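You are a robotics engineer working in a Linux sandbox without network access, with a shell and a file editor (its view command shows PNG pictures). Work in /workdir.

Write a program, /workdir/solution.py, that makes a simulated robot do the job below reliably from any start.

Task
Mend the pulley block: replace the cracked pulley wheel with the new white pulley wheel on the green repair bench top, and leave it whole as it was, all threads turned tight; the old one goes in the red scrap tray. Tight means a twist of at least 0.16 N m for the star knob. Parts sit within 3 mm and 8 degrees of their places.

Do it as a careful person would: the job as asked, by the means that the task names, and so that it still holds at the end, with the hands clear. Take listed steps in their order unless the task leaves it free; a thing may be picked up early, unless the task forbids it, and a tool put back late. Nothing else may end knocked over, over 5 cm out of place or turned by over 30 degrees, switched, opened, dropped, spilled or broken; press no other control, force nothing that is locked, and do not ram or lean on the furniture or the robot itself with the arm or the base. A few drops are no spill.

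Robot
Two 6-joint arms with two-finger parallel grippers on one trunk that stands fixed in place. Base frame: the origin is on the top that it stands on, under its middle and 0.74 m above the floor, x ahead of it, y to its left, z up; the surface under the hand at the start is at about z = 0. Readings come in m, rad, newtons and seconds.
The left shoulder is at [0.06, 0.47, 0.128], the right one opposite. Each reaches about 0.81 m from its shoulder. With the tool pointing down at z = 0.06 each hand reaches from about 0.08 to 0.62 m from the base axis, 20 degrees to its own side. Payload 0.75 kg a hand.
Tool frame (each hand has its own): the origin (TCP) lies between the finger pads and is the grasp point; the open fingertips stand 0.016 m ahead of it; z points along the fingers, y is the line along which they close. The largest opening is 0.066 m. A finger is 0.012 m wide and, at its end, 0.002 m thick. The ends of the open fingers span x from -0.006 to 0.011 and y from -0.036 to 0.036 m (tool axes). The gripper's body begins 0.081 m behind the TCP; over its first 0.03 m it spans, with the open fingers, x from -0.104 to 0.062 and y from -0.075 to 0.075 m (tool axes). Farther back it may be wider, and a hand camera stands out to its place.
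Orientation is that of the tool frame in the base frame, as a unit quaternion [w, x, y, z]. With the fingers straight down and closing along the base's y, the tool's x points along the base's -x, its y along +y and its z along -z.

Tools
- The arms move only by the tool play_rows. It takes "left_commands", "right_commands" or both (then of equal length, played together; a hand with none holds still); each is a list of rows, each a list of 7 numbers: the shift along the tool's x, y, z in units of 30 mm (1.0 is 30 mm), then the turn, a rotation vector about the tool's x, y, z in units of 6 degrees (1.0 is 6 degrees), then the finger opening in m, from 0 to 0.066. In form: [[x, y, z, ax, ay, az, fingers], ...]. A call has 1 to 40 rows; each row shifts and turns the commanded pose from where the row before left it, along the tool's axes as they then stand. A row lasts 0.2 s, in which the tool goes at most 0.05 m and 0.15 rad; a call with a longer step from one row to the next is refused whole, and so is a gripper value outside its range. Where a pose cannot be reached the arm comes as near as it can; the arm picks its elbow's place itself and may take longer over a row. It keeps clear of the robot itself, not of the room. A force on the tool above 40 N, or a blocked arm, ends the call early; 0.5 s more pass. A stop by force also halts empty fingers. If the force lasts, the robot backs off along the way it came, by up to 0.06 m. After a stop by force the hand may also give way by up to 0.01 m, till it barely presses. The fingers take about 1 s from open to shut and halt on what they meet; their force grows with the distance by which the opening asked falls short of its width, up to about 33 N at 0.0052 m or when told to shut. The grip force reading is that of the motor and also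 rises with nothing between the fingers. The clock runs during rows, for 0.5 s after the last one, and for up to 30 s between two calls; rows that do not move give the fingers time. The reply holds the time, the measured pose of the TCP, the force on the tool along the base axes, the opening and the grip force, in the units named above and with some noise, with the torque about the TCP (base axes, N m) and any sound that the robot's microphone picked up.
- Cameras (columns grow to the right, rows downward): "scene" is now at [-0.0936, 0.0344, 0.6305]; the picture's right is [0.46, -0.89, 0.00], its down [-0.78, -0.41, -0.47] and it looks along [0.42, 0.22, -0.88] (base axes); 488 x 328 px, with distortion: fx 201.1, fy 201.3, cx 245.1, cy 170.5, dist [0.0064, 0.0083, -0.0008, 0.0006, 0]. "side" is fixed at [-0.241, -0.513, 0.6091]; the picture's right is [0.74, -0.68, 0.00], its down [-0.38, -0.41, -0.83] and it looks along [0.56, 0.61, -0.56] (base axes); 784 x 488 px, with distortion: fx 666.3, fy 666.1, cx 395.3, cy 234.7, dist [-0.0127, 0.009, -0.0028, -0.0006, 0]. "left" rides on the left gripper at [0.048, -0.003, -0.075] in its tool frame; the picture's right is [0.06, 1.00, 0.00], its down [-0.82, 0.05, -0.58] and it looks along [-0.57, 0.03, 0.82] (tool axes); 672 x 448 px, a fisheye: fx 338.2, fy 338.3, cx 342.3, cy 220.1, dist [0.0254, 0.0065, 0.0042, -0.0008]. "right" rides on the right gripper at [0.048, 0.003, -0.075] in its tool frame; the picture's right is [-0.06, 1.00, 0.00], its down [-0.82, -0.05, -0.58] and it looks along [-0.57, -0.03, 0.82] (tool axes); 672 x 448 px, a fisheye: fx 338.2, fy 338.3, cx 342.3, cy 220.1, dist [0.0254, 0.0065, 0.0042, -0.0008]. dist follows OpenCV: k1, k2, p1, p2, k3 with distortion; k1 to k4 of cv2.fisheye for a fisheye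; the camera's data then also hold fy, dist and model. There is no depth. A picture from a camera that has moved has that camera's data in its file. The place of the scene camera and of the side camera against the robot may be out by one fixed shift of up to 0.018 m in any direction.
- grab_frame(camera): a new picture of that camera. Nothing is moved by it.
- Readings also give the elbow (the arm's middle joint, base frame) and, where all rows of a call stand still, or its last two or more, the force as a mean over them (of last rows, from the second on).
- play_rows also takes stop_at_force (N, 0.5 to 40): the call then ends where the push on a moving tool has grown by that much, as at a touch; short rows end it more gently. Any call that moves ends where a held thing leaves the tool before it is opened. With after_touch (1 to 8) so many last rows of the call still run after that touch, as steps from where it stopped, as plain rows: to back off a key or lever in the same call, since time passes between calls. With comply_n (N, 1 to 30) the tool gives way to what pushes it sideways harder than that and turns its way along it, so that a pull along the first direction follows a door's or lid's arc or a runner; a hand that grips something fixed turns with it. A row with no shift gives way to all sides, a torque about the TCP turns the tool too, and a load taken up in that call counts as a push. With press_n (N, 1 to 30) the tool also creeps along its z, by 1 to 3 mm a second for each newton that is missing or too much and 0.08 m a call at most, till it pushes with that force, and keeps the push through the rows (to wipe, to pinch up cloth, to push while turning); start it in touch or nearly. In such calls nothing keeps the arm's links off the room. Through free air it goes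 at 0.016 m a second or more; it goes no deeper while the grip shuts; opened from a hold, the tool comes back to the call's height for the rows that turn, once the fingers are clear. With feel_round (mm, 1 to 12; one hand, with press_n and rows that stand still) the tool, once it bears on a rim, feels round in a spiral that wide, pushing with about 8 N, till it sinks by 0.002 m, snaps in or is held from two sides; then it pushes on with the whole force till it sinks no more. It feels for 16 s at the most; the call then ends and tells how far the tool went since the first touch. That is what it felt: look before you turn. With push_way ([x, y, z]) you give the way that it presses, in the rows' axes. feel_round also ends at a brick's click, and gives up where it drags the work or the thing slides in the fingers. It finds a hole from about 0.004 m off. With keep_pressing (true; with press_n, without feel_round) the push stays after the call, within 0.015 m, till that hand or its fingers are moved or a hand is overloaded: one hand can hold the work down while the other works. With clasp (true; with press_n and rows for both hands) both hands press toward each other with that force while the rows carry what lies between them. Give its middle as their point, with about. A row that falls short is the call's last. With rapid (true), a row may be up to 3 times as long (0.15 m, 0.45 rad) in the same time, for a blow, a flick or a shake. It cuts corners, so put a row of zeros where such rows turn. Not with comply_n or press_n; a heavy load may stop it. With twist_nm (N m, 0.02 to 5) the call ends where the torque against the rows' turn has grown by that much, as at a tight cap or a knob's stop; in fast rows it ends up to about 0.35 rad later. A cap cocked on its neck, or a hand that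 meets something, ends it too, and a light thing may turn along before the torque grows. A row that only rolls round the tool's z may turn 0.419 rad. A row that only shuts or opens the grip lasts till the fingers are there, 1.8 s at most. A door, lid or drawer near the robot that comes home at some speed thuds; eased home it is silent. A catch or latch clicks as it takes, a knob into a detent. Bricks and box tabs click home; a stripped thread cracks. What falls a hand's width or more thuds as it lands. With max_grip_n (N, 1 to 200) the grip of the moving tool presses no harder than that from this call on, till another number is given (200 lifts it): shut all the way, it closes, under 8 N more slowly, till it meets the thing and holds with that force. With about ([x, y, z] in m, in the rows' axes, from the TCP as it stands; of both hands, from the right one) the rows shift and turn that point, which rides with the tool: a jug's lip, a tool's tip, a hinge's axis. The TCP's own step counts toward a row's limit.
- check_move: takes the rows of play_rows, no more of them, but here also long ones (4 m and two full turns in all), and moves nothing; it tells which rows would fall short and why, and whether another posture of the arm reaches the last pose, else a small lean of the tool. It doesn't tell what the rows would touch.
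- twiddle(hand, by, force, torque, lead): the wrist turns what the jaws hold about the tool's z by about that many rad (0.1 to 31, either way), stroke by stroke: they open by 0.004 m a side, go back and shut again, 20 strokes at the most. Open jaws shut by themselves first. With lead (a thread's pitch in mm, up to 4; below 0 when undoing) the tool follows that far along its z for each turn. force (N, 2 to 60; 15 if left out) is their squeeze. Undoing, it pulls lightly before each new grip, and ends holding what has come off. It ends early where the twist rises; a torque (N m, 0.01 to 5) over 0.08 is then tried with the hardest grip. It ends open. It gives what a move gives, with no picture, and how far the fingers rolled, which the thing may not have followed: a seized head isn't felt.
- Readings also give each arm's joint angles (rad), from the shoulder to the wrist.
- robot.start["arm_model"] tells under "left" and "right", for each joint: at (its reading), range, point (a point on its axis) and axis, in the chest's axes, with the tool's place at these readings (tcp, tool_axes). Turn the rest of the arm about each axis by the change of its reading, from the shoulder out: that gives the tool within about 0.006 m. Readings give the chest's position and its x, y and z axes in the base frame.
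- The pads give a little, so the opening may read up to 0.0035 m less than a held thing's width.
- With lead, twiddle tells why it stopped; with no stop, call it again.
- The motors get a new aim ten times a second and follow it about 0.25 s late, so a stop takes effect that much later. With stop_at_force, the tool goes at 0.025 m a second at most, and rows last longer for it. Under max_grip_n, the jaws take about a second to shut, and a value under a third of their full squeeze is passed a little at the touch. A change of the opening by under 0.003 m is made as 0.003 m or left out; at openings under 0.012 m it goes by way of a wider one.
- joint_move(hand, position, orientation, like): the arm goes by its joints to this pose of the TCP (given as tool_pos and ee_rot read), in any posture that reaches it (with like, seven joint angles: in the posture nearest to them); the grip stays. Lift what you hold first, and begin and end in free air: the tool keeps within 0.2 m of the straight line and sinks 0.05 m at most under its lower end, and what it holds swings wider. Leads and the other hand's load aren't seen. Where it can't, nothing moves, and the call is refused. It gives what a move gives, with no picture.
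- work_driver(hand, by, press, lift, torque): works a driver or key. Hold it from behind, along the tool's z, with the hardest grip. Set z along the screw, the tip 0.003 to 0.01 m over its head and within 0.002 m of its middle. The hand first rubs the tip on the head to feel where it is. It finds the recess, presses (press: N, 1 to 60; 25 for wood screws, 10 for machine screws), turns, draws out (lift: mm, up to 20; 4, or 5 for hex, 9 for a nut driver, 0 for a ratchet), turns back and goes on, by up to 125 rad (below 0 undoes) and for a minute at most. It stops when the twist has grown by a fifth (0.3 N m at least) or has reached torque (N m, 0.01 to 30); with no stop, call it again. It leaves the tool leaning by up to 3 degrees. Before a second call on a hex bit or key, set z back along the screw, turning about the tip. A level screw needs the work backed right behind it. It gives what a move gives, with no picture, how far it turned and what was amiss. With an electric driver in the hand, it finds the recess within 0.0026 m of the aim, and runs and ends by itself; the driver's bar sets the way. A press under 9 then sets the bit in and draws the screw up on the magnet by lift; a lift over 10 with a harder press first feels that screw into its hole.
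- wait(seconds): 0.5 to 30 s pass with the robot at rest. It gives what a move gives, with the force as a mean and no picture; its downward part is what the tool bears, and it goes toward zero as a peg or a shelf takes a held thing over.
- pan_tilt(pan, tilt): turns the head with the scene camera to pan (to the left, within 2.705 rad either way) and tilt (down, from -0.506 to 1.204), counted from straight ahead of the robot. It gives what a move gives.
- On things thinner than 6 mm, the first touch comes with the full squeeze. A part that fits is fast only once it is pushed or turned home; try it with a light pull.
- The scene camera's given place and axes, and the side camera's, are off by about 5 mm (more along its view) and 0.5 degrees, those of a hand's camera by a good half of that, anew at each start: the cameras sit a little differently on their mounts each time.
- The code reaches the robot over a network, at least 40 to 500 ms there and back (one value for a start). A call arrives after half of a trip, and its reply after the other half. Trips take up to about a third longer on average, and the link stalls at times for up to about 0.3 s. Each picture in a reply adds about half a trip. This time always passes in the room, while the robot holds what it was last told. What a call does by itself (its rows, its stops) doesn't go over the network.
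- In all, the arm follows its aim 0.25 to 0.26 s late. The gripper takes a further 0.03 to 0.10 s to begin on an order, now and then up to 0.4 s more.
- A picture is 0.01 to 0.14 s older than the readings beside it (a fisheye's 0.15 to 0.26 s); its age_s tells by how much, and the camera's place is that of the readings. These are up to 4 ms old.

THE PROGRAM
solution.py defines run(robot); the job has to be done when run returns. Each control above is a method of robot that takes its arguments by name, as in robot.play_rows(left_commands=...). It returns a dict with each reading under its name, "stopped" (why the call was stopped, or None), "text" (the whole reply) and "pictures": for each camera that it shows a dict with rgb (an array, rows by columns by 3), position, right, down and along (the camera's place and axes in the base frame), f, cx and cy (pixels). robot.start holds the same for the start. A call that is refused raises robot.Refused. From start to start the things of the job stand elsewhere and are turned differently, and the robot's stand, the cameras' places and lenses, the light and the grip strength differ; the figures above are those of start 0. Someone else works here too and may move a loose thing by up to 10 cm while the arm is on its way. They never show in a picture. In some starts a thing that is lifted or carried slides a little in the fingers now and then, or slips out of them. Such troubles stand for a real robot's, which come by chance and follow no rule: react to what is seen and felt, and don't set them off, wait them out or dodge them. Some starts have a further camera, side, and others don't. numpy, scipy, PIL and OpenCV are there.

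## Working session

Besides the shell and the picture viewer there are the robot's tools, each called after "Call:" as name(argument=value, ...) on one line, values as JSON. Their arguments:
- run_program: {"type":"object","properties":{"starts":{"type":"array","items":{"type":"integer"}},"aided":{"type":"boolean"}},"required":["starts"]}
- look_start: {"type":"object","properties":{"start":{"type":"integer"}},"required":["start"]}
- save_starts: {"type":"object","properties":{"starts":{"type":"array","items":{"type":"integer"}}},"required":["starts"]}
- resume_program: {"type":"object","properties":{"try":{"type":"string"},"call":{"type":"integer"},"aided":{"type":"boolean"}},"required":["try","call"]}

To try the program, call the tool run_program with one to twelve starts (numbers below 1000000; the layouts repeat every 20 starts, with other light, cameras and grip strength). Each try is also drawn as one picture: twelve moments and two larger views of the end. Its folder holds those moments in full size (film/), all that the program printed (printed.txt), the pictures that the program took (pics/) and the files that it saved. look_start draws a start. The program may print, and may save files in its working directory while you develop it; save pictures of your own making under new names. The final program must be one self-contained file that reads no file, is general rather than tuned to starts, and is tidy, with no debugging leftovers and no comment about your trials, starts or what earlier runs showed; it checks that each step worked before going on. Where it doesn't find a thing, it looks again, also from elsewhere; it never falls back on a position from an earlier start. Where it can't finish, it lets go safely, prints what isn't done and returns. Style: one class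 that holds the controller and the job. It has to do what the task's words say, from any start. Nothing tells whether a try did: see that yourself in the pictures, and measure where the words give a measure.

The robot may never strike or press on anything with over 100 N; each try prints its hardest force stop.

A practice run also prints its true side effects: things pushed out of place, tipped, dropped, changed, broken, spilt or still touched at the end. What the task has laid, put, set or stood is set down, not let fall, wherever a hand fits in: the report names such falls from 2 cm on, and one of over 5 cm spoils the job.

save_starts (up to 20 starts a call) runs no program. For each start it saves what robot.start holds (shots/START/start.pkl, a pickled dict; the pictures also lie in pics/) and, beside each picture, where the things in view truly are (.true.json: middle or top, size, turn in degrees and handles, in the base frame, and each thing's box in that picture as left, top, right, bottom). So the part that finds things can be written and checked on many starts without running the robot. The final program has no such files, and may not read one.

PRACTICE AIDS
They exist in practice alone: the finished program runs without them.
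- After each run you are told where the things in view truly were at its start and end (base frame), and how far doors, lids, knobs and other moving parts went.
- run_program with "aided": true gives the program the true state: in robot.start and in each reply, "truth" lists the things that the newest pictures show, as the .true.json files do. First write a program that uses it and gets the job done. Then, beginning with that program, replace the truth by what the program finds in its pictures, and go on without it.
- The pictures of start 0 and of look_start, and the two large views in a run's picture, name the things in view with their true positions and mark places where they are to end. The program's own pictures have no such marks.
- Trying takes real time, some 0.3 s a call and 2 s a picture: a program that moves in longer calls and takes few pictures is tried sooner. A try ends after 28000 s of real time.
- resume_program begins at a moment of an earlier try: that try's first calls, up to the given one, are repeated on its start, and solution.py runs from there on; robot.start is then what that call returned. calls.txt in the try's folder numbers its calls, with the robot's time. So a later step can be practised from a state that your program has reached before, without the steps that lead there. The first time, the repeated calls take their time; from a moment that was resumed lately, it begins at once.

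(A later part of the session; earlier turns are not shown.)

Call:
run_program(starts=[130,131,132,133,134,135,136,137,138,139,149], aided=true)

```text
start 130: the program ran to its end; ended at 1395 s after 626 calls; force stops 0; side effects: none; picture: runs/037_start130/film.png
truly, at the start (base frame, m): white pulley wheel middle [0.25, 0.1, 0.037], turned -90.0 degrees; white pulley wheel middle [0.363, 0.075, 0.009], turned 56.0 degrees; cover plate middle [0.25, 0.057, 0.058], turned -90.0 degrees; thick washer middle [0.25, 0.1, 0.066], turned -90.0 degrees; thick washer middle [0.25, 0.014, 0.066], turned -90.0 degrees; star knob middle [0.25, 0.1, 0.084], turned -90.0 degrees; star knob middle [0.25, 0.014, 0.084], turned -90.0 degrees; cracked pulley wheel middle [0.25, 0.015, 0.037], turned -90.0 degrees; red scrap tray top [0.185, -0.157, 0.004], turned -114.0 degrees; axle plate middle [0.25, 0.057, 0.047], turned -90.0 degrees; pulley leaflet middle [0.529, 0.137, 0.133], turned -87.0 degrees; tap body middle [0.318, -0.312, 0.032], turned -90.0 degrees; valve stem middle [0.23, -0.288, 0.041], turned -90.0 degrees; red scrap tray middle [0.185, -0.157, 0.016], turned -114.0 degrees; valve stem middle [0.23, -0.333, 0.041], turned -90.0 degrees; black gasket middle [0.23, -0.374, 0.039], turned -90.0 degrees
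truly, at the end (base frame, m): white pulley wheel middle [0.25, 0.101, 0.037], turned -91.0 degrees; white pulley wheel middle [0.25, 0.015, 0.037], turned 131.0 degrees; cover plate middle [0.25, 0.058, 0.058], turned -90.0 degrees; thick washer middle [0.251, 0.101, 0.066], turned -36.0 degrees; thick washer middle [0.25, 0.015, 0.066], turned -91.0 degrees; star knob middle [0.25, 0.101, 0.084], turned 90.0 degrees; star knob middle [0.25, 0.015, 0.084], turned 131.0 degrees; cracked pulley wheel middle [0.184, -0.158, 0.013], turned -105.0 degrees; red scrap tray top [0.185, -0.157, 0.004], turned -114.0 degrees; black gasket middle [0.23, -0.374, 0.039], turned -90.0 degrees; black gasket middle [0.23, -0.416, 0.039], turned -90.0 degrees; tap body middle [0.318, -0.392, 0.032], turned -90.0 degrees; valve stem middle [0.23, -0.333, 0.041], turned -90.0 degrees; tap body middle [0.318, -0.312, 0.032], turned -90.0 degrees; valve stem middle [0.23, -0.288, 0.041], turned -90.0 degrees; red scrap tray middle [0.185, -0.157, 0.016], turned -114.0 degrees
truly, parts that move: yellow welcome box lid flap turns from 90 (shut) to 0 (open) degrees: 0 at the start, 0 to 0 on the way, 0 at the end
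Trying again, because the knob slipped out of the fingers.
Trying again, because the washer slipped out of the fingers.
Trying again, because the cover slipped out of the fingers.
Trying again, because the spacer slipped out of the fingers.
Trying again, because the cracked wheel slipped out of the fingers.
Trying again, because the new wheel slipped out of the fingers.
Trying again, because the spacer slipped out of the fingers.
Trying again, because the cover slipped out of the fingers.
Trying again, because the knob slipped out of the fingers.
Trying again, because the knob slipped out of the fingers.
DONE

start 131: the program ran to its end; ended at 2089 s after 813 calls; force stops 0; side effects: none; picture: runs/037_start131/film.png
truly, at the start (base frame, m): white pulley wheel middle [0.25, 0.15, 0.037], turned -90.0 degrees; white pulley wheel middle [0.132, 0.271, 0.009], turned 166.0 degrees; cover plate middle [0.25, 0.107, 0.058], turned -90.0 degrees; thick washer middle [0.25, 0.15, 0.066], turned -90.0 degrees; thick washer middle [0.25, 0.064, 0.066], turned -90.0 degrees; star knob middle [0.25, 0.15, 0.084], turned -90.0 degrees; star knob middle [0.25, 0.064, 0.084], turned -90.0 degrees; cracked pulley wheel middle [0.25, 0.065, 0.037], turned -90.0 degrees; red scrap tray top [0.303, -0.102, 0.004], turned -100.0 degrees; red scrap tray middle [0.303, -0.102, 0.016], turned -100.0 degrees; pulley leaflet middle [0.553, 0.007, 0.133], turned -104.0 degrees; axle plate middle [0.25, 0.107, 0.047], turned -90.0 degrees; tap body middle [0.318, -0.262, 0.032], turned -90.0 degrees; valve stem middle [0.23, -0.238, 0.041], turned -90.0 degrees; valve stem middle [0.23, -0.283, 0.041], turned -90.0 degrees; tap body middle [0.318, -0.342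, 0.032], turned -90.0 degrees
truly, at the end (base frame, m): white pulley wheel middle [0.25, 0.15, 0.037], turned -90.0 degrees; white pulley wheel middle [0.132, 0.271, 0.009], turned 166.0 degrees; cover plate middle [0.25, 0.107, 0.058], turned -90.0 degrees; thick washer middle [0.25, 0.15, 0.066], turned -90.0 degrees; thick washer middle [-0.089, 0.255, 0.013], turned -27.0 degrees; star knob middle [0.329, 0.256, 0.014], turned -30.0 degrees; star knob middle [0.136, 0.171, 0.014], turned -30.0 degrees; cracked pulley wheel middle [0.25, 0.064, 0.037], turned -90.0 degrees; red scrap tray top [0.303, -0.102, 0.004], turned -100.0 degrees; black gasket middle [0.23, -0.366, 0.039], turned -90.0 degrees; black gasket middle [0.23, -0.324, 0.039], turned -90.0 degrees; tap body middle [0.318, -0.342, 0.032], turned -90.0 degrees; valve stem middle [0.23, -0.283, 0.041], turned -90.0 degrees; tap body middle [0.318, -0.262, 0.032], turned -90.0 degrees; valve stem middle [0.23, -0.238, 0.041], turned -90.0 degrees; axle plate middle [0.25, 0.107, 0.047], turned -90.0 degrees
truly, parts that move: yellow welcome box lid flap turns from 90 (shut) to 0 (open) degrees: -0 at the start, -0 to -0 on the way, -0 at the end
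Trying again, because the washer slipped out of the fingers.
Trying again, because the washer is nowhere to be seen.
Trying again, because the washer is nowhere to be seen.
Trying again, because the washer is nowhere to be seen.
Trying again, because the washer is nowhere to be seen.
Trying again, because the washer is nowhere to be seen.
GAVE UP that went wrong six times

start 132: the program ran to its end; ended at 1154 s after 591 calls; force stops 0; side effects: none; picture: runs/037_start132/film.png
truly, at the start (base frame, m): white pulley wheel middle [0.25, 0.101, 0.037], turned -90.0 degrees; white pulley wheel middle [0.243, 0.276, 0.009], turned -13.0 degrees; cover plate middle [0.25, 0.058, 0.058], turned -90.0 degrees; thick washer middle [0.25, 0.101, 0.066], turned -90.0 degrees; thick washer middle [0.25, 0.015, 0.066], turned -90.0 degrees; star knob middle [0.25, 0.101, 0.084], turned -90.0 degrees; star knob middle [0.25, 0.015, 0.084], turned -90.0 degrees; cracked pulley wheel middle [0.25, 0.015, 0.037], turned -90.0 degrees; red scrap tray top [0.182, -0.147, 0.004], turned -70.0 degrees; axle plate middle [0.25, 0.058, 0.047], turned -90.0 degrees; red scrap tray middle [0.182, -0.147, 0.016], turned -70.0 degrees; tap body middle [0.318, -0.312, 0.032], turned -90.0 degrees; valve stem middle [0.23, -0.287, 0.041], turned -90.0 degrees; pulley leaflet middle [0.595, -0.051, 0.133], turned -92.0 degrees; valve stem middle [0.23, -0.332, 0.041], turned -90.0 degrees; black gasket middle [0.23, -0.374, 0.039], turned -90.0 degrees
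truly, at the end (base frame, m): white pulley wheel middle [0.25, 0.101, 0.037], turned -90.0 degrees; white pulley wheel middle [0.25, 0.015, 0.037], turned -57.0 degrees; cover plate middle [0.25, 0.058, 0.058], turned -90.0 degrees; thick washer middle [0.251, 0.101, 0.066], turned -110.0 degrees; thick washer middle [0.25, 0.015, 0.066], turned -141.0 degrees; star knob middle [0.25, 0.101, 0.084], turned 154.0 degrees; star knob middle [0.25, 0.015, 0.084], turned 147.0 degrees; cracked pulley wheel middle [0.18, -0.147, 0.013], turned -121.0 degrees; red scrap tray top [0.182, -0.147, 0.004], turned -70.0 degrees; black gasket middle [0.23, -0.416, 0.039], turned -90.0 degrees; black gasket middle [0.23, -0.374, 0.039], turned -90.0 degrees; tap body middle [0.318, -0.392, 0.032], turned -90.0 degrees; valve stem middle [0.23, -0.332, 0.041], turned -90.0 degrees; tap body middle [0.318, -0.312, 0.032], turned -90.0 degrees; valve stem middle [0.23, -0.287, 0.041], turned -90.0 degrees; red scrap tray middle [0.182, -0.147, 0.016], turned -70.0 degrees
truly, parts that move: yellow welcome box lid flap turns from 90 (shut) to 0 (open) degrees: 0 at the start, 0 to 0 on the way, 0 at the end
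Trying again, because the washer slipped out of the fingers.
Trying again, because the cover slipped out of the fingers.
Trying again, because the spacer slipped out of the fingers.
Trying again, because the cracked wheel slipped out of the fingers.
Trying again, because the new wheel slipped out of the fingers.
Trying again, because the spacer slipped out of the fingers.
Trying again, because the cover slipped out of the fingers.
Trying again, because the washer slipped out of the fingers.
Trying again, because the knob slipped out of the fingers.
DONE

start 133: the program ran to its end; ended at 1514 s after 672 calls; force stops 0; side effects: none; picture: runs/037_start133/film.png
truly, at the start (base frame, m): white pulley wheel middle [0.25, 0.0, 0.037], turned -90.0 degrees; white pulley wheel middle [0.125, 0.037, 0.009], turned 129.0 degrees; cover plate middle [0.25, -0.043, 0.058], turned -90.0 degrees; thick washer middle [0.25, 0.0, 0.066], turned -90.0 degrees; thick washer middle [0.25, -0.086, 0.066], turned -90.0 degrees; star knob middle [0.25, 0.0, 0.084], turned -90.0 degrees; star knob middle [0.25, -0.086, 0.084], turned -90.0 degrees; cracked pulley wheel middle [0.25, -0.085, 0.037], turned -90.0 degrees; red scrap tray top [0.286, -0.265, 0.004], turned -80.0 degrees; red scrap tray middle [0.286, -0.265, 0.016], turned -80.0 degrees; axle plate middle [0.25, -0.043, 0.047], turned -90.0 degrees; tap body middle [0.318, -0.412, 0.032], turned -90.0 degrees; valve stem middle [0.23, -0.388, 0.041], turned -90.0 degrees; pulley leaflet middle [0.558, -0.109, 0.133], turned -87.0 degrees; valve stem middle [0.23, -0.433, 0.041], turned -90.0 degrees; tap body middle [0.318, -0.492, 0.032], turned -90.0 degrees
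truly, at the end (base frame, m): white pulley wheel middle [0.25, 0.001, 0.037], turned -90.0 degrees; white pulley wheel middle [0.125, 0.037, 0.009], turned 129.0 degrees; cover plate middle [0.25, -0.042, 0.058], turned -90.0 degrees; thick washer middle [0.076, -0.225, 0.004], turned -89.0 degrees; thick washer middle [-0.138, 0.092, 0.004], turned 11.0 degrees; star knob middle [0.052, -0.153, 0.014], turned 120.0 degrees; star knob middle [0.16, -0.157, 0.014], turned 101.0 degrees; cracked pulley wheel middle [0.25, -0.085, 0.037], turned -90.0 degrees; red scrap tray top [0.286, -0.265, 0.004], turned -80.0 degrees; tap body middle [0.318, -0.412, 0.032], turned -90.0 degrees; valve stem middle [0.23, -0.388, 0.041], turned -90.0 degrees; valve stem middle [0.23, -0.433, 0.041], turned -90.0 degrees; black gasket middle [0.23, -0.474, 0.039], turned -90.0 degrees; tap body middle [0.318, -0.492, 0.032], turned -90.0 degrees; black gasket middle [0.23, -0.516, 0.039], turned -90.0 degrees; red scrap tray middle [0.286, -0.265, 0.016], turned -80.0 degrees
truly, parts that move: yellow welcome box lid flap turns from 90 (shut) to 0 (open) degrees: 0 at the start, 0 to 0 on the way, 0 at the end; yellow welcome box right lid wing turns from 90 (shut) to 0 (open) degrees: 0 at the start, 0 to 0 on the way, 0 at the end
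Trying again, because the knob slipped out of the fingers.
Trying again, because the knob slipped out of the fingers.
Trying again, because the knob did not come all the way down.
Trying again, because the washer did not come all the way down.
Trying again, because the washer slipped out of the fingers.
Trying again, because the washer is nowhere to be seen.
Trying again, because the washer is nowhere to be seen.
Trying again, because the washer is nowhere to be seen.
Trying again, because the washer is nowhere to be seen.
Trying again, because the washer is nowhere to be seen.
GAVE UP that went wrong six times

start 134: the program ran to its end; ended at 1416 s after 711 calls; force stops 0; side effects: none; picture: runs/037_start134/film.png
truly, at the start (base frame, m): white pulley wheel middle [0.25, 0.101, 0.037], turned -90.0 degrees; white pulley wheel middle [0.184, 0.261, 0.009], turned -53.0 degrees; cover plate middle [0.25, 0.058, 0.058], turned -90.0 degrees; thick washer middle [0.25, 0.101, 0.066], turned -90.0 degrees; thick washer middle [0.25, 0.015, 0.066], turned -90.0 degrees; star knob middle [0.25, 0.101, 0.084], turned -90.0 degrees; star knob middle [0.25, 0.015, 0.084], turned -90.0 degrees; cracked pulley wheel middle [0.25, 0.015, 0.037], turned -90.0 degrees; red scrap tray top [0.254, -0.143, 0.004], turned -99.0 degrees; axle plate middle [0.25, 0.058, 0.047], turned -90.0 degrees; red scrap tray middle [0.254, -0.143, 0.016], turned -99.0 degrees; pulley leaflet middle [0.493, -0.023, 0.133], turned -99.0 degrees; valve stem middle [0.23, -0.287, 0.041], turned -90.0 degrees; tap body middle [0.318, -0.312, 0.032], turned -90.0 degrees; valve stem middle [0.23, -0.332, 0.041], turned -90.0 degrees; black gasket middle [0.23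, -0.374, 0.039], turned -90.0 degrees
truly, at the end (base frame, m): white pulley wheel middle [0.25, 0.101, 0.037], turned -90.0 degrees; white pulley wheel middle [0.25, 0.014, 0.037], turned -85.0 degrees; cover plate middle [0.251, 0.058, 0.058], turned -90.0 degrees; thick washer middle [0.251, 0.101, 0.066], turned -147.0 degrees; thick washer middle [0.25, 0.015, 0.066], turned -50.0 degrees; star knob middle [0.25, 0.101, 0.084], turned 92.0 degrees; star knob middle [0.25, 0.015, 0.084], turned -153.0 degrees; cracked pulley wheel middle [0.254, -0.144, 0.013], turned -120.0 degrees; red scrap tray top [0.254, -0.143, 0.004], turned -99.0 degrees; black gasket middle [0.23, -0.374, 0.039], turned -90.0 degrees; black gasket middle [0.23, -0.416, 0.039], turned -90.0 degrees; tap body middle [0.318, -0.392, 0.032], turned -90.0 degrees; valve stem middle [0.23, -0.332, 0.041], turned -90.0 degrees; tap body middle [0.318, -0.312, 0.032], turned -90.0 degrees; valve stem middle [0.23, -0.287, 0.041], turned -90.0 degrees; red scrap tray middle [0.254, -0.143, 0.016], turned -99.0 degrees
truly, parts that move: yellow welcome box lid flap turns from 90 (shut) to 0 (open) degrees: 0 at the start, 0 to 0 on the way, 0 at the end
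Trying again, because the knob slipped out of the fingers.
Trying again, because the fingers did not close on the knob.
Trying again, because the washer slipped out of the fingers.
Trying again, because the washer slipped out of the fingers.
Trying again, because the spacer slipped out of the fingers.
Trying again, because the new wheel slipped out of the fingers.
Trying again, because the spacer slipped out of the fingers.
Trying again, because the cover slipped out of the fingers.
Trying again, because the washer slipped out of the fingers.
Trying again, because the washer slipped out of the fingers.
Trying again, because the knob slipped out of the fingers.
Trying again, because the knob slipped out of the fingers.
DONE

start 135: the program ran to its end; ended at 1407 s after 706 calls; force stops 0; side effects: none; picture: runs/037_start135/film.png
truly, at the start (base frame, m): white pulley wheel middle [0.25, 0.0, 0.037], turned -90.0 degrees; white pulley wheel middle [0.115, 0.176, 0.009], turned 48.0 degrees; cover plate middle [0.25, -0.043, 0.058], turned -90.0 degrees; thick washer middle [0.25, 0.0, 0.066], turned -90.0 degrees; thick washer middle [0.25, -0.086, 0.066], turned -90.0 degrees; star knob middle [0.25, 0.0, 0.084], turned -90.0 degrees; star knob middle [0.25, -0.086, 0.084], turned -90.0 degrees; cracked pulley wheel middle [0.25, -0.085, 0.037], turned -90.0 degrees; red scrap tray top [0.256, -0.242, 0.004], turned -92.0 degrees; pulley leaflet middle [0.466, 0.001, 0.133], turned -93.0 degrees; axle plate middle [0.25, -0.043, 0.047], turned -90.0 degrees; tap body middle [0.318, -0.412, 0.032], turned -90.0 degrees; valve stem middle [0.23, -0.388, 0.041], turned -90.0 degrees; red scrap tray middle [0.256, -0.242, 0.016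], turned -92.0 degrees; valve stem middle [0.23, -0.433, 0.041], turned -90.0 degrees; black gasket middle [0.23, -0.474, 0.039], turned -90.0 degrees
truly, at the end (base frame, m): brass spacer middle [0.249, 0.0, 0.05], turned -90.0 degrees; white pulley wheel middle [0.249, 0.0, 0.037], turned -90.0 degrees; brass spacer middle [0.25, -0.086, 0.024], turned -90.0 degrees; brass spacer middle [0.25, -0.086, 0.05], turned 28.0 degrees; white pulley wheel middle [0.25, -0.086, 0.037], turned 152.0 degrees; cover plate middle [0.25, -0.044, 0.058], turned -90.0 degrees; thick washer middle [0.249, 0.0, 0.066], turned -30.0 degrees; thick washer middle [0.249, -0.086, 0.066], turned -89.0 degrees; star knob middle [0.25, 0.0, 0.084], turned 164.0 degrees; star knob middle [0.25, -0.086, 0.084], turned -81.0 degrees; cracked pulley wheel middle [0.257, -0.237, 0.013], turned -135.0 degrees; red scrap tray top [0.255, -0.24, 0.004], turned -92.0 degrees; valve stem middle [0.23, -0.388, 0.041], turned -90.0 degrees; tap body middle [0.318, -0.412, 0.032], turned -90.0 degrees; valve stem middle [0.23, -0.433, 0.041], turned -90.0 degrees; black gasket middle [0.23, -0.474, 0.039], turned -90.0 degrees
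truly, parts that move: yellow welcome box lid flap turns from 90 (shut) to 0 (open) degrees: 0 at the start, 0 to 0 on the way, 0 at the end; yellow welcome box right lid wing turns from 90 (shut) to 0 (open) degrees: 0 at the start, 0 to 0 on the way, 0 at the end; yellow welcome box lid turns from 90 (shut) to 0 (open) degrees: 0 at the start, 0 to 0 on the way, 0 at the end; yellow welcome box left lid wing turns from 90 (shut) to 0 (open) degrees: 0 at the start, 0 to 0 on the way, 0 at the end
Trying again, because the knob slipped out of the fingers.
Trying again, because the washer slipped out of the fingers.
Trying again, because the cover slipped out of the fingers.
Trying again, because the spacer slipped out of the fingers.
Trying again, because the spacer slipped out of the fingers.
Trying again, because the cover slipped out of the fingers.
Trying again, because the cover slipped out of the fingers.
Trying again, because the washer slipped out of the fingers.
Trying again, because the knob slipped out of the fingers.
DONE

start 136: the program ran to its end; ended at 1117 s after 566 calls; force stops 0; side effects: none; picture: runs/037_start136/film.png
truly, at the start (base frame, m): white pulley wheel middle [0.25, 0.1, 0.037], turned -90.0 degrees; white pulley wheel middle [0.168, 0.225, 0.009], turned -134.0 degrees; cover plate middle [0.25, 0.057, 0.058], turned -90.0 degrees; thick washer middle [0.25, 0.1, 0.066], turned -90.0 degrees; thick washer middle [0.25, 0.014, 0.066], turned -90.0 degrees; star knob middle [0.25, 0.1, 0.084], turned -90.0 degrees; star knob middle [0.25, 0.014, 0.084], turned -90.0 degrees; cracked pulley wheel middle [0.25, 0.015, 0.037], turned -90.0 degrees; red scrap tray top [0.212, -0.184, 0.004], turned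 -81.0 degrees; pulley leaflet middle [0.482, 0.024, 0.133], turned -83.0 degrees; axle plate middle [0.25, 0.057, 0.047], turned -90.0 degrees; red scrap tray middle [0.212, -0.184, 0.016], turned -81.0 degrees; valve stem middle [0.23, -0.288, 0.041], turned -90.0 degrees; tap body middle [0.318, -0.312, 0.032], turned -90.0 degrees; valve stem middle [0.23, -0.333, 0.041], turned -90.0 degrees; black gasket middle [0.23, -0.374, 0.039], turned -90.0 degrees
truly, at the end (base frame, m): white pulley wheel middle [0.25, 0.1, 0.037], turned -92.0 degrees; white pulley wheel middle [0.25, 0.015, 0.037], turned -165.0 degrees; cover plate middle [0.25, 0.058, 0.058], turned -90.0 degrees; thick washer middle [0.251, 0.101, 0.066], turned -104.0 degrees; thick washer middle [0.25, 0.015, 0.066], turned -61.0 degrees; star knob middle [0.25, 0.101, 0.084], turned -143.0 degrees; star knob middle [0.25, 0.015, 0.084], turned -103.0 degrees; cracked pulley wheel middle [0.21, -0.182, 0.013], turned -120.0 degrees; red scrap tray top [0.209, -0.182, 0.004], turned -81.0 degrees; black gasket middle [0.23, -0.374, 0.039], turned -90.0 degrees; black gasket middle [0.23, -0.416, 0.039], turned -90.0 degrees; tap body middle [0.318, -0.392, 0.032], turned -90.0 degrees; valve stem middle [0.23, -0.333, 0.041], turned -90.0 degrees; tap body middle [0.318, -0.312, 0.032], turned -90.0 degrees; valve stem middle [0.23, -0.288, 0.041], turned -90.0 degrees; red scrap tray middle [0.209, -0.182, 0.016], turned -81.0 degrees
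truly, parts that move: yellow welcome box lid flap turns from 90 (shut) to 0 (open) degrees: 0 at the start, 0 to 0 on the way, 0 at the end
Trying again, because the knob slipped out of the fingers.
Trying again, because the cover slipped out of the fingers.
Trying again, because the spacer slipped out of the fingers.
Trying again, because the spacer slipped out of the fingers.
Trying again, because the washer slipped out of the fingers.
Trying again, because the knob slipped out of the fingers.
DONE

start 137: the program ran to its end; ended at 1232 s after 602 calls; force stops 0; side effects: none; picture: runs/037_start137/film.png
truly, at the start (base frame, m): white pulley wheel middle [0.25, 0.101, 0.037], turned -90.0 degrees; white pulley wheel middle [0.251, 0.299, 0.009], turned -77.0 degrees; cover plate middle [0.25, 0.058, 0.058], turned -90.0 degrees; thick washer middle [0.25, 0.101, 0.066], turned -90.0 degrees; thick washer middle [0.25, 0.015, 0.066], turned -90.0 degrees; star knob middle [0.25, 0.101, 0.084], turned -90.0 degrees; star knob middle [0.25, 0.015, 0.084], turned -90.0 degrees; cracked pulley wheel middle [0.25, 0.015, 0.037], turned -90.0 degrees; red scrap tray top [0.303, -0.159, 0.004], turned -113.0 degrees; red scrap tray middle [0.303, -0.159, 0.016], turned -113.0 degrees; pulley leaflet middle [0.546, -0.081, 0.133], turned -91.0 degrees; tap body middle [0.318, -0.312, 0.032], turned -90.0 degrees; axle plate middle [0.25, 0.058, 0.047], turned -90.0 degrees; valve stem middle [0.23, -0.287, 0.041], turned -90.0 degrees; valve stem middle [0.23, -0.332, 0.041], turned -90.0 degrees; black gasket middle [0.23, -0.374, 0.039], turned -90.0 degrees
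truly, at the end (base frame, m): white pulley wheel middle [0.25, 0.101, 0.037], turned -90.0 degrees; white pulley wheel middle [0.25, 0.015, 0.037], turned -122.0 degrees; cover plate middle [0.251, 0.058, 0.058], turned -90.0 degrees; thick washer middle [0.251, 0.101, 0.066], turned -177.0 degrees; thick washer middle [0.25, 0.015, 0.066], turned 101.0 degrees; star knob middle [0.25, 0.101, 0.084], turned -86.0 degrees; star knob middle [0.25, 0.015, 0.084], turned -94.0 degrees; cracked pulley wheel middle [0.3, -0.162, 0.013], turned -120.0 degrees; red scrap tray top [0.303, -0.159, 0.004], turned -113.0 degrees; black gasket middle [0.23, -0.374, 0.039], turned -90.0 degrees; black gasket middle [0.23, -0.416, 0.039], turned -90.0 degrees; tap body middle [0.318, -0.392, 0.032], turned -90.0 degrees; valve stem middle [0.23, -0.332, 0.041], turned -90.0 degrees; tap body middle [0.318, -0.312, 0.032], turned -90.0 degrees; valve stem middle [0.23, -0.287, 0.041], turned -90.0 degrees; red scrap tray middle [0.303, -0.159, 0.016], turned -113.0 degrees
truly, parts that move: yellow welcome box lid flap turns from 90 (shut) to 0 (open) degrees: 0 at the start, 0 to 0 on the way, 0 at the end
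Trying again, because the knob slipped out of the fingers.
Trying again, because the washer slipped out of the fingers.
Trying again, because the washer slipped out of the fingers.
Trying again, because the cover slipped out of the fingers.
Trying again, because the cracked wheel slipped out of the fingers.
Trying again, because the new wheel slipped out of the fingers.
Trying again, because the washer slipped out of the fingers.
Trying again, because the knob slipped out of the fingers.
DONE

start 138: the program ran to its end; ended at 1367 s after 576 calls; force stops 0; side effects: none; picture: runs/037_start138/film.png
truly, at the start (base frame, m): white pulley wheel middle [0.25, 0.1, 0.037], turned -90.0 degrees; white pulley wheel middle [0.151, 0.051, 0.009], turned 104.0 degrees; cover plate middle [0.25, 0.057, 0.058], turned -90.0 degrees; thick washer middle [0.25, 0.1, 0.066], turned -90.0 degrees; thick washer middle [0.25, 0.014, 0.066], turned -90.0 degrees; star knob middle [0.25, 0.1, 0.084], turned -90.0 degrees; star knob middle [0.25, 0.014, 0.084], turned -90.0 degrees; cracked pulley wheel middle [0.25, 0.015, 0.037], turned -90.0 degrees; red scrap tray top [0.163, -0.184, 0.004], turned -76.0 degrees; axle plate middle [0.25, 0.057, 0.047], turned -90.0 degrees; pulley leaflet middle [0.584, 0.182, 0.133], turned -90.0 degrees; red scrap tray middle [0.163, -0.184, 0.016], turned -76.0 degrees; valve stem middle [0.23, -0.288, 0.041], turned -90.0 degrees; tap body middle [0.318, -0.312, 0.032], turned -90.0 degrees; valve stem middle [0.23, -0.333, 0.041], turned -90.0 degrees; black gasket middle [0.23, -0.374, 0.039], turned -90.0 degrees
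truly, at the end (base frame, m): white pulley wheel middle [0.25, 0.101, 0.037], turned -90.0 degrees; white pulley wheel middle [0.25, 0.015, 0.037], turned 15.0 degrees; cover plate middle [0.25, 0.058, 0.058], turned -90.0 degrees; thick washer middle [0.251, 0.101, 0.066], turned 25.0 degrees; thick washer middle [0.25, 0.015, 0.066], turned -139.0 degrees; star knob middle [0.25, 0.101, 0.084], turned 156.0 degrees; star knob middle [0.25, 0.015, 0.084], turned -35.0 degrees; cracked pulley wheel middle [0.162, -0.183, 0.013], turned -107.0 degrees; red scrap tray top [0.163, -0.184, 0.004], turned -76.0 degrees; black gasket middle [0.23, -0.374, 0.039], turned -90.0 degrees; black gasket middle [0.23, -0.416, 0.039], turned -90.0 degrees; tap body middle [0.318, -0.392, 0.032], turned -90.0 degrees; valve stem middle [0.23, -0.333, 0.041], turned -90.0 degrees; tap body middle [0.318, -0.312, 0.032], turned -90.0 degrees; valve stem middle [0.23, -0.288, 0.041], turned -90.0 degrees; red scrap tray middle [0.163, -0.184, 0.016], turned -76.0 degrees
Trying again, because the knob slipped out of the fingers.
Trying again, because the washer slipped out of the fingers.
Trying again, because the cover slipped out of the fingers.
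Trying again, because the cracked wheel slipped out of the fingers.
Trying again, because the new wheel slipped out of the fingers.
Trying again, because the spacer slipped out of the fingers.
Trying again, because the washer slipped out of the fingers.
Trying again, because the washer slipped out of the fingers.
Trying again, because the knob slipped out of the fingers.
Trying again, because the knob slipped out of the fingers.
DONE

start 139: the program ran to its end; ended at 1141 s after 587 calls; force stops 0; side effects: none; picture: runs/037_start139/film.png
truly, at the start (base frame, m): white pulley wheel middle [0.25, 0.151, 0.037], turned -90.0 degrees; white pulley wheel middle [0.336, 0.299, 0.009], turned -7.0 degrees; cover plate middle [0.25, 0.108, 0.058], turned -90.0 degrees; thick washer middle [0.25, 0.151, 0.066], turned -90.0 degrees; thick washer middle [0.25, 0.065, 0.066], turned -90.0 degrees; star knob middle [0.25, 0.151, 0.084], turned -90.0 degrees; star knob middle [0.25, 0.065, 0.084], turned -90.0 degrees; cracked pulley wheel middle [0.25, 0.065, 0.037], turned -90.0 degrees; red scrap tray top [0.132, -0.128, 0.004], turned -80.0 degrees; pulley leaflet middle [0.554, 0.016, 0.133], turned -84.0 degrees; tap body middle [0.318, -0.262, 0.032], turned -90.0 degrees; valve stem middle [0.23, -0.237, 0.041], turned -90.0 degrees; axle plate middle [0.25, 0.108, 0.047], turned -90.0 degrees; valve stem middle [0.23, -0.282, 0.041], turned -90.0 degrees; red scrap tray middle [0.132, -0.128, 0.016], turned -80.0 degrees; tap body middle [0.318, -0.342, 0.032], turned -90.0 degrees
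truly, at the end (base frame, m): white pulley wheel middle [0.251, 0.151, 0.037], turned -90.0 degrees; white pulley wheel middle [0.25, 0.064, 0.037], turned -114.0 degrees; cover plate middle [0.25, 0.108, 0.058], turned -90.0 degrees; thick washer middle [0.25, 0.151, 0.066], turned -140.0 degrees; thick washer middle [0.25, 0.065, 0.066], turned -120.0 degrees; star knob middle [0.25, 0.151, 0.084], turned 152.0 degrees; star knob middle [0.25, 0.065, 0.084], turned -40.0 degrees; cracked pulley wheel middle [0.13, -0.131, 0.013], turned -24.0 degrees; red scrap tray top [0.132, -0.128, 0.004], turned -80.0 degrees; black gasket middle [0.23, -0.366, 0.039], turned -90.0 degrees; black gasket middle [0.23, -0.324, 0.039], turned -90.0 degrees; tap body middle [0.318, -0.342, 0.032], turned -90.0 degrees; valve stem middle [0.23, -0.282, 0.041], turned -90.0 degrees; tap body middle [0.318, -0.262, 0.032], turned -90.0 degrees; valve stem middle [0.23, -0.237, 0.041], turned -90.0 degrees; axle plate middle [0.25, 0.108, 0.047], turned -90.0 degrees
Trying again, because the knob slipped out of the fingers.
Trying again, because the cover slipped out of the fingers.
Trying again, because the cracked wheel slipped out of the fingers.
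Trying again, because the new wheel slipped out of the fingers.
Trying again, because the cover slipped out of the fingers.
Trying again, because the washer slipped out of the fingers.
Trying again, because the washer slipped out of the fingers.
Trying again, because a knob sits askew in the fingers.
Trying again, because a knob sits askew in the fingers.
Trying again, because the knob slipped out of the fingers.
DONE

start 149: the program ran to its end; ended at 1655 s after 701 calls; force stops 0; side effects: none; picture: runs/037_start149/film.png
truly, at the start (base frame, m): white pulley wheel middle [0.25, 0.101, 0.037], turned -90.0 degrees; white pulley wheel middle [0.114, 0.336, 0.009], turned -32.0 degrees; cover plate middle [0.25, 0.058, 0.058], turned -90.0 degrees; thick washer middle [0.25, 0.101, 0.066], turned -90.0 degrees; thick washer middle [0.25, 0.015, 0.066], turned -90.0 degrees; star knob middle [0.25, 0.101, 0.084], turned -90.0 degrees; star knob middle [0.25, 0.015, 0.084], turned -90.0 degrees; cracked pulley wheel middle [0.25, 0.015, 0.037], turned -90.0 degrees; red scrap tray top [0.169, -0.146, 0.004], turned -105.0 degrees; axle plate middle [0.25, 0.058, 0.047], turned -90.0 degrees; pulley leaflet middle [0.499, 0.063, 0.133], turned -100.0 degrees; red scrap tray middle [0.169, -0.146, 0.016], turned -105.0 degrees; tap body middle [0.318, -0.312, 0.032], turned -90.0 degrees; valve stem middle [0.23, -0.287, 0.041], turned -90.0 degrees; valve stem middle [0.23, -0.332, 0.041], turned -90.0 degrees; black gasket middle [0.23, -0.374, 0.039], turned -90.0 degrees
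truly, at the end (base frame, m): white pulley wheel middle [0.25, 0.101, 0.037], turned -90.0 degrees; white pulley wheel middle [0.25, 0.015, 0.037], turned -73.0 degrees; cover plate middle [0.251, 0.058, 0.058], turned -90.0 degrees; thick washer middle [0.251, 0.101, 0.066], turned -68.0 degrees; thick washer middle [0.25, 0.015, 0.066], turned -103.0 degrees; star knob middle [0.25, 0.101, 0.084], turned 88.0 degrees; star knob middle [0.25, 0.015, 0.084], turned 142.0 degrees; cracked pulley wheel middle [0.167, -0.148, 0.013], turned -104.0 degrees; red scrap tray top [0.169, -0.146, 0.004], turned -105.0 degrees; black gasket middle [0.23, -0.374, 0.039], turned -90.0 degrees; black gasket middle [0.23, -0.416, 0.039], turned -90.0 degrees; tap body middle [0.318, -0.392, 0.032], turned -90.0 degrees; valve stem middle [0.23, -0.332, 0.041], turned -90.0 degrees; tap body middle [0.318, -0.312, 0.032], turned -90.0 degrees; valve stem middle [0.23, -0.287, 0.041], turned -90.0 degrees; red scrap tray middle [0.169, -0.146, 0.016], turned -105.0 degrees
truly, parts that move: yellow welcome box lid flap turns from 90 (shut) to 0 (open) degrees: 0 at the start, 0 to 0 on the way, 0 at the end
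Trying again, because the knob slipped out of the fingers.
Trying again, because the knob slipped out of the fingers.
Trying again, because the cover slipped out of the fingers.
Trying again, because the spacer slipped out of the fingers.
Trying again, because the spacer slipped out of the fingers.
Trying again, because the washer slipped out of the fingers.
Trying again, because the washer slipped out of the fingers.
Trying again, because the knob slipped out of the fingers.
Trying again, because the knob slipped out of the fingers.
DONE
```

```bash
cd /workdir; ls runs/037_start133/film runs/037_start133/scene* | head -40; grep -nE "DROP|LOST|FAILED|places 1" runs/037_start133/log.txt | cut -c1-200 | tail -14;  grep -nE "DROP|LOST|FAILED|places 1" runs/037_start131/log.txt | cut -c1-200 | tail -14
```

```text
runs/037_start133/scene217.pkl
runs/037_start133/scene307.pkl
runs/037_start133/scene403.pkl
runs/037_start133/scene499.pkl
runs/037_start133/scene595.pkl

runs/037_start133/film:
00_0s.png
01_47s.png
02_103s.png
03_178s.png
04_290s.png
05_447s.png
06_607s.png
07_769s.png
08_907s.png
09_1124s.png
10_1319s.png
11_1514s.png
62:  128 DROP knob 28
63:  129 LOST knob [  0.66 -41.98 102.15] stopped: the held thing left the tool (test)
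90:  197 DROP washer 45
91:  198 LOST washer [-31.2  -89.26  78.8 ] stopped: the held thing left the tool (test)
95:  217 places 1 [[-28.0, -215.0, 10.0], [120.0, -283.0, 4.0], [44.0, -153.0, 4.0]]
101:  289 SEARCH FAILED the washer is nowhere to be seen [([-166, -184, 6], 0), ([-374, 137, 8], 180)]
105:  307 places 1 [[-29.0, -213.0, 10.0], [118.0, -285.0, 4.0], [44.0, -153.0, 4.0]]
111:  379 SEARCH FAILED the washer is nowhere to be seen [([-166, -184, 6], 0), ([-374, 137, 8], 180)]
115:  403 places 1 [[-28.0, -213.0, 10.0], [121.0, -282.0, 4.0], [-29.0, -169.0, 4.0]]
121:  475 SEARCH FAILED the washer is nowhere to be seen [([-166, -184, 6], 0), ([-374, 137, 8], 180)]
125:  499 places 1 [[-29.0, -213.0, 10.0], [120.0, -283.0, 4.0], [42.0, -153.0, 4.0]]
131:  571 SEARCH FAILED the washer is nowhere to be seen [([-166, -184, 6], 0), ([-374, 137, 8], 180)]
135:  595 places 1 [[-28.0, -215.0, 10.0], [121.0, -282.0, 4.0], [42.0, -153.0, 4.0]]
141:  667 SEARCH FAILED the washer is nowhere to be seen [([-166, -184, 6], 0), ([-374, 137, 8], 180)]
47:  98 DROP washer 77
48:  99 LOST washer [-51.05 -95.83  64.11] stopped: the held thing left the tool (test)
52:  130 places 1 [[-2.0, -186.0, 4.0], [-7.0, -219.0, 4.0], [145.0, -180.0, 4.0]]
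58:  248 SEARCH FAILED the washer is nowhere to be seen [([-1, 44, 67], 0), ([-341, 146, 14], 90)]
62:  273 places 1 [[-2.0, -184.0, 4.0], [-7.0, -217.0, 4.0], [136.0, -215.0, 10.0]]
68:  393 SEARCH FAILED the washer is nowhere to be seen [([-1, 44, 67], 0), ([-341, 146, 14], 90)]
72:  418 places 1 [[-4.0, -190.0, 4.0], [-9.0, -223.0, 4.0], [-18.0, -160.0, 34.0]]
78:  540 SEARCH FAILED the washer is nowhere to be seen [([-1, 44, 67], 0), ([-341, 146, 14], 90)]
82:  565 places 1 [[-2.0, -186.0, 4.0], [-7.0, -219.0, 4.0], [136.0, -219.0, 10.0]]
88:  673 SEARCH FAILED the washer is nowhere to be seen [([-1, 44, 67], 0), ([-341, 146, 14], 90)]
92:  698 places 1 [[-6.0, -188.0, 10.0], [-9.0, -221.0, 4.0], [129.0, -278.0, 4.0]]
98:  808 SEARCH FAILED the washer is nowhere to be seen [([-1, 44, 67], 0), ([-341, 146, 14], 90)]
```

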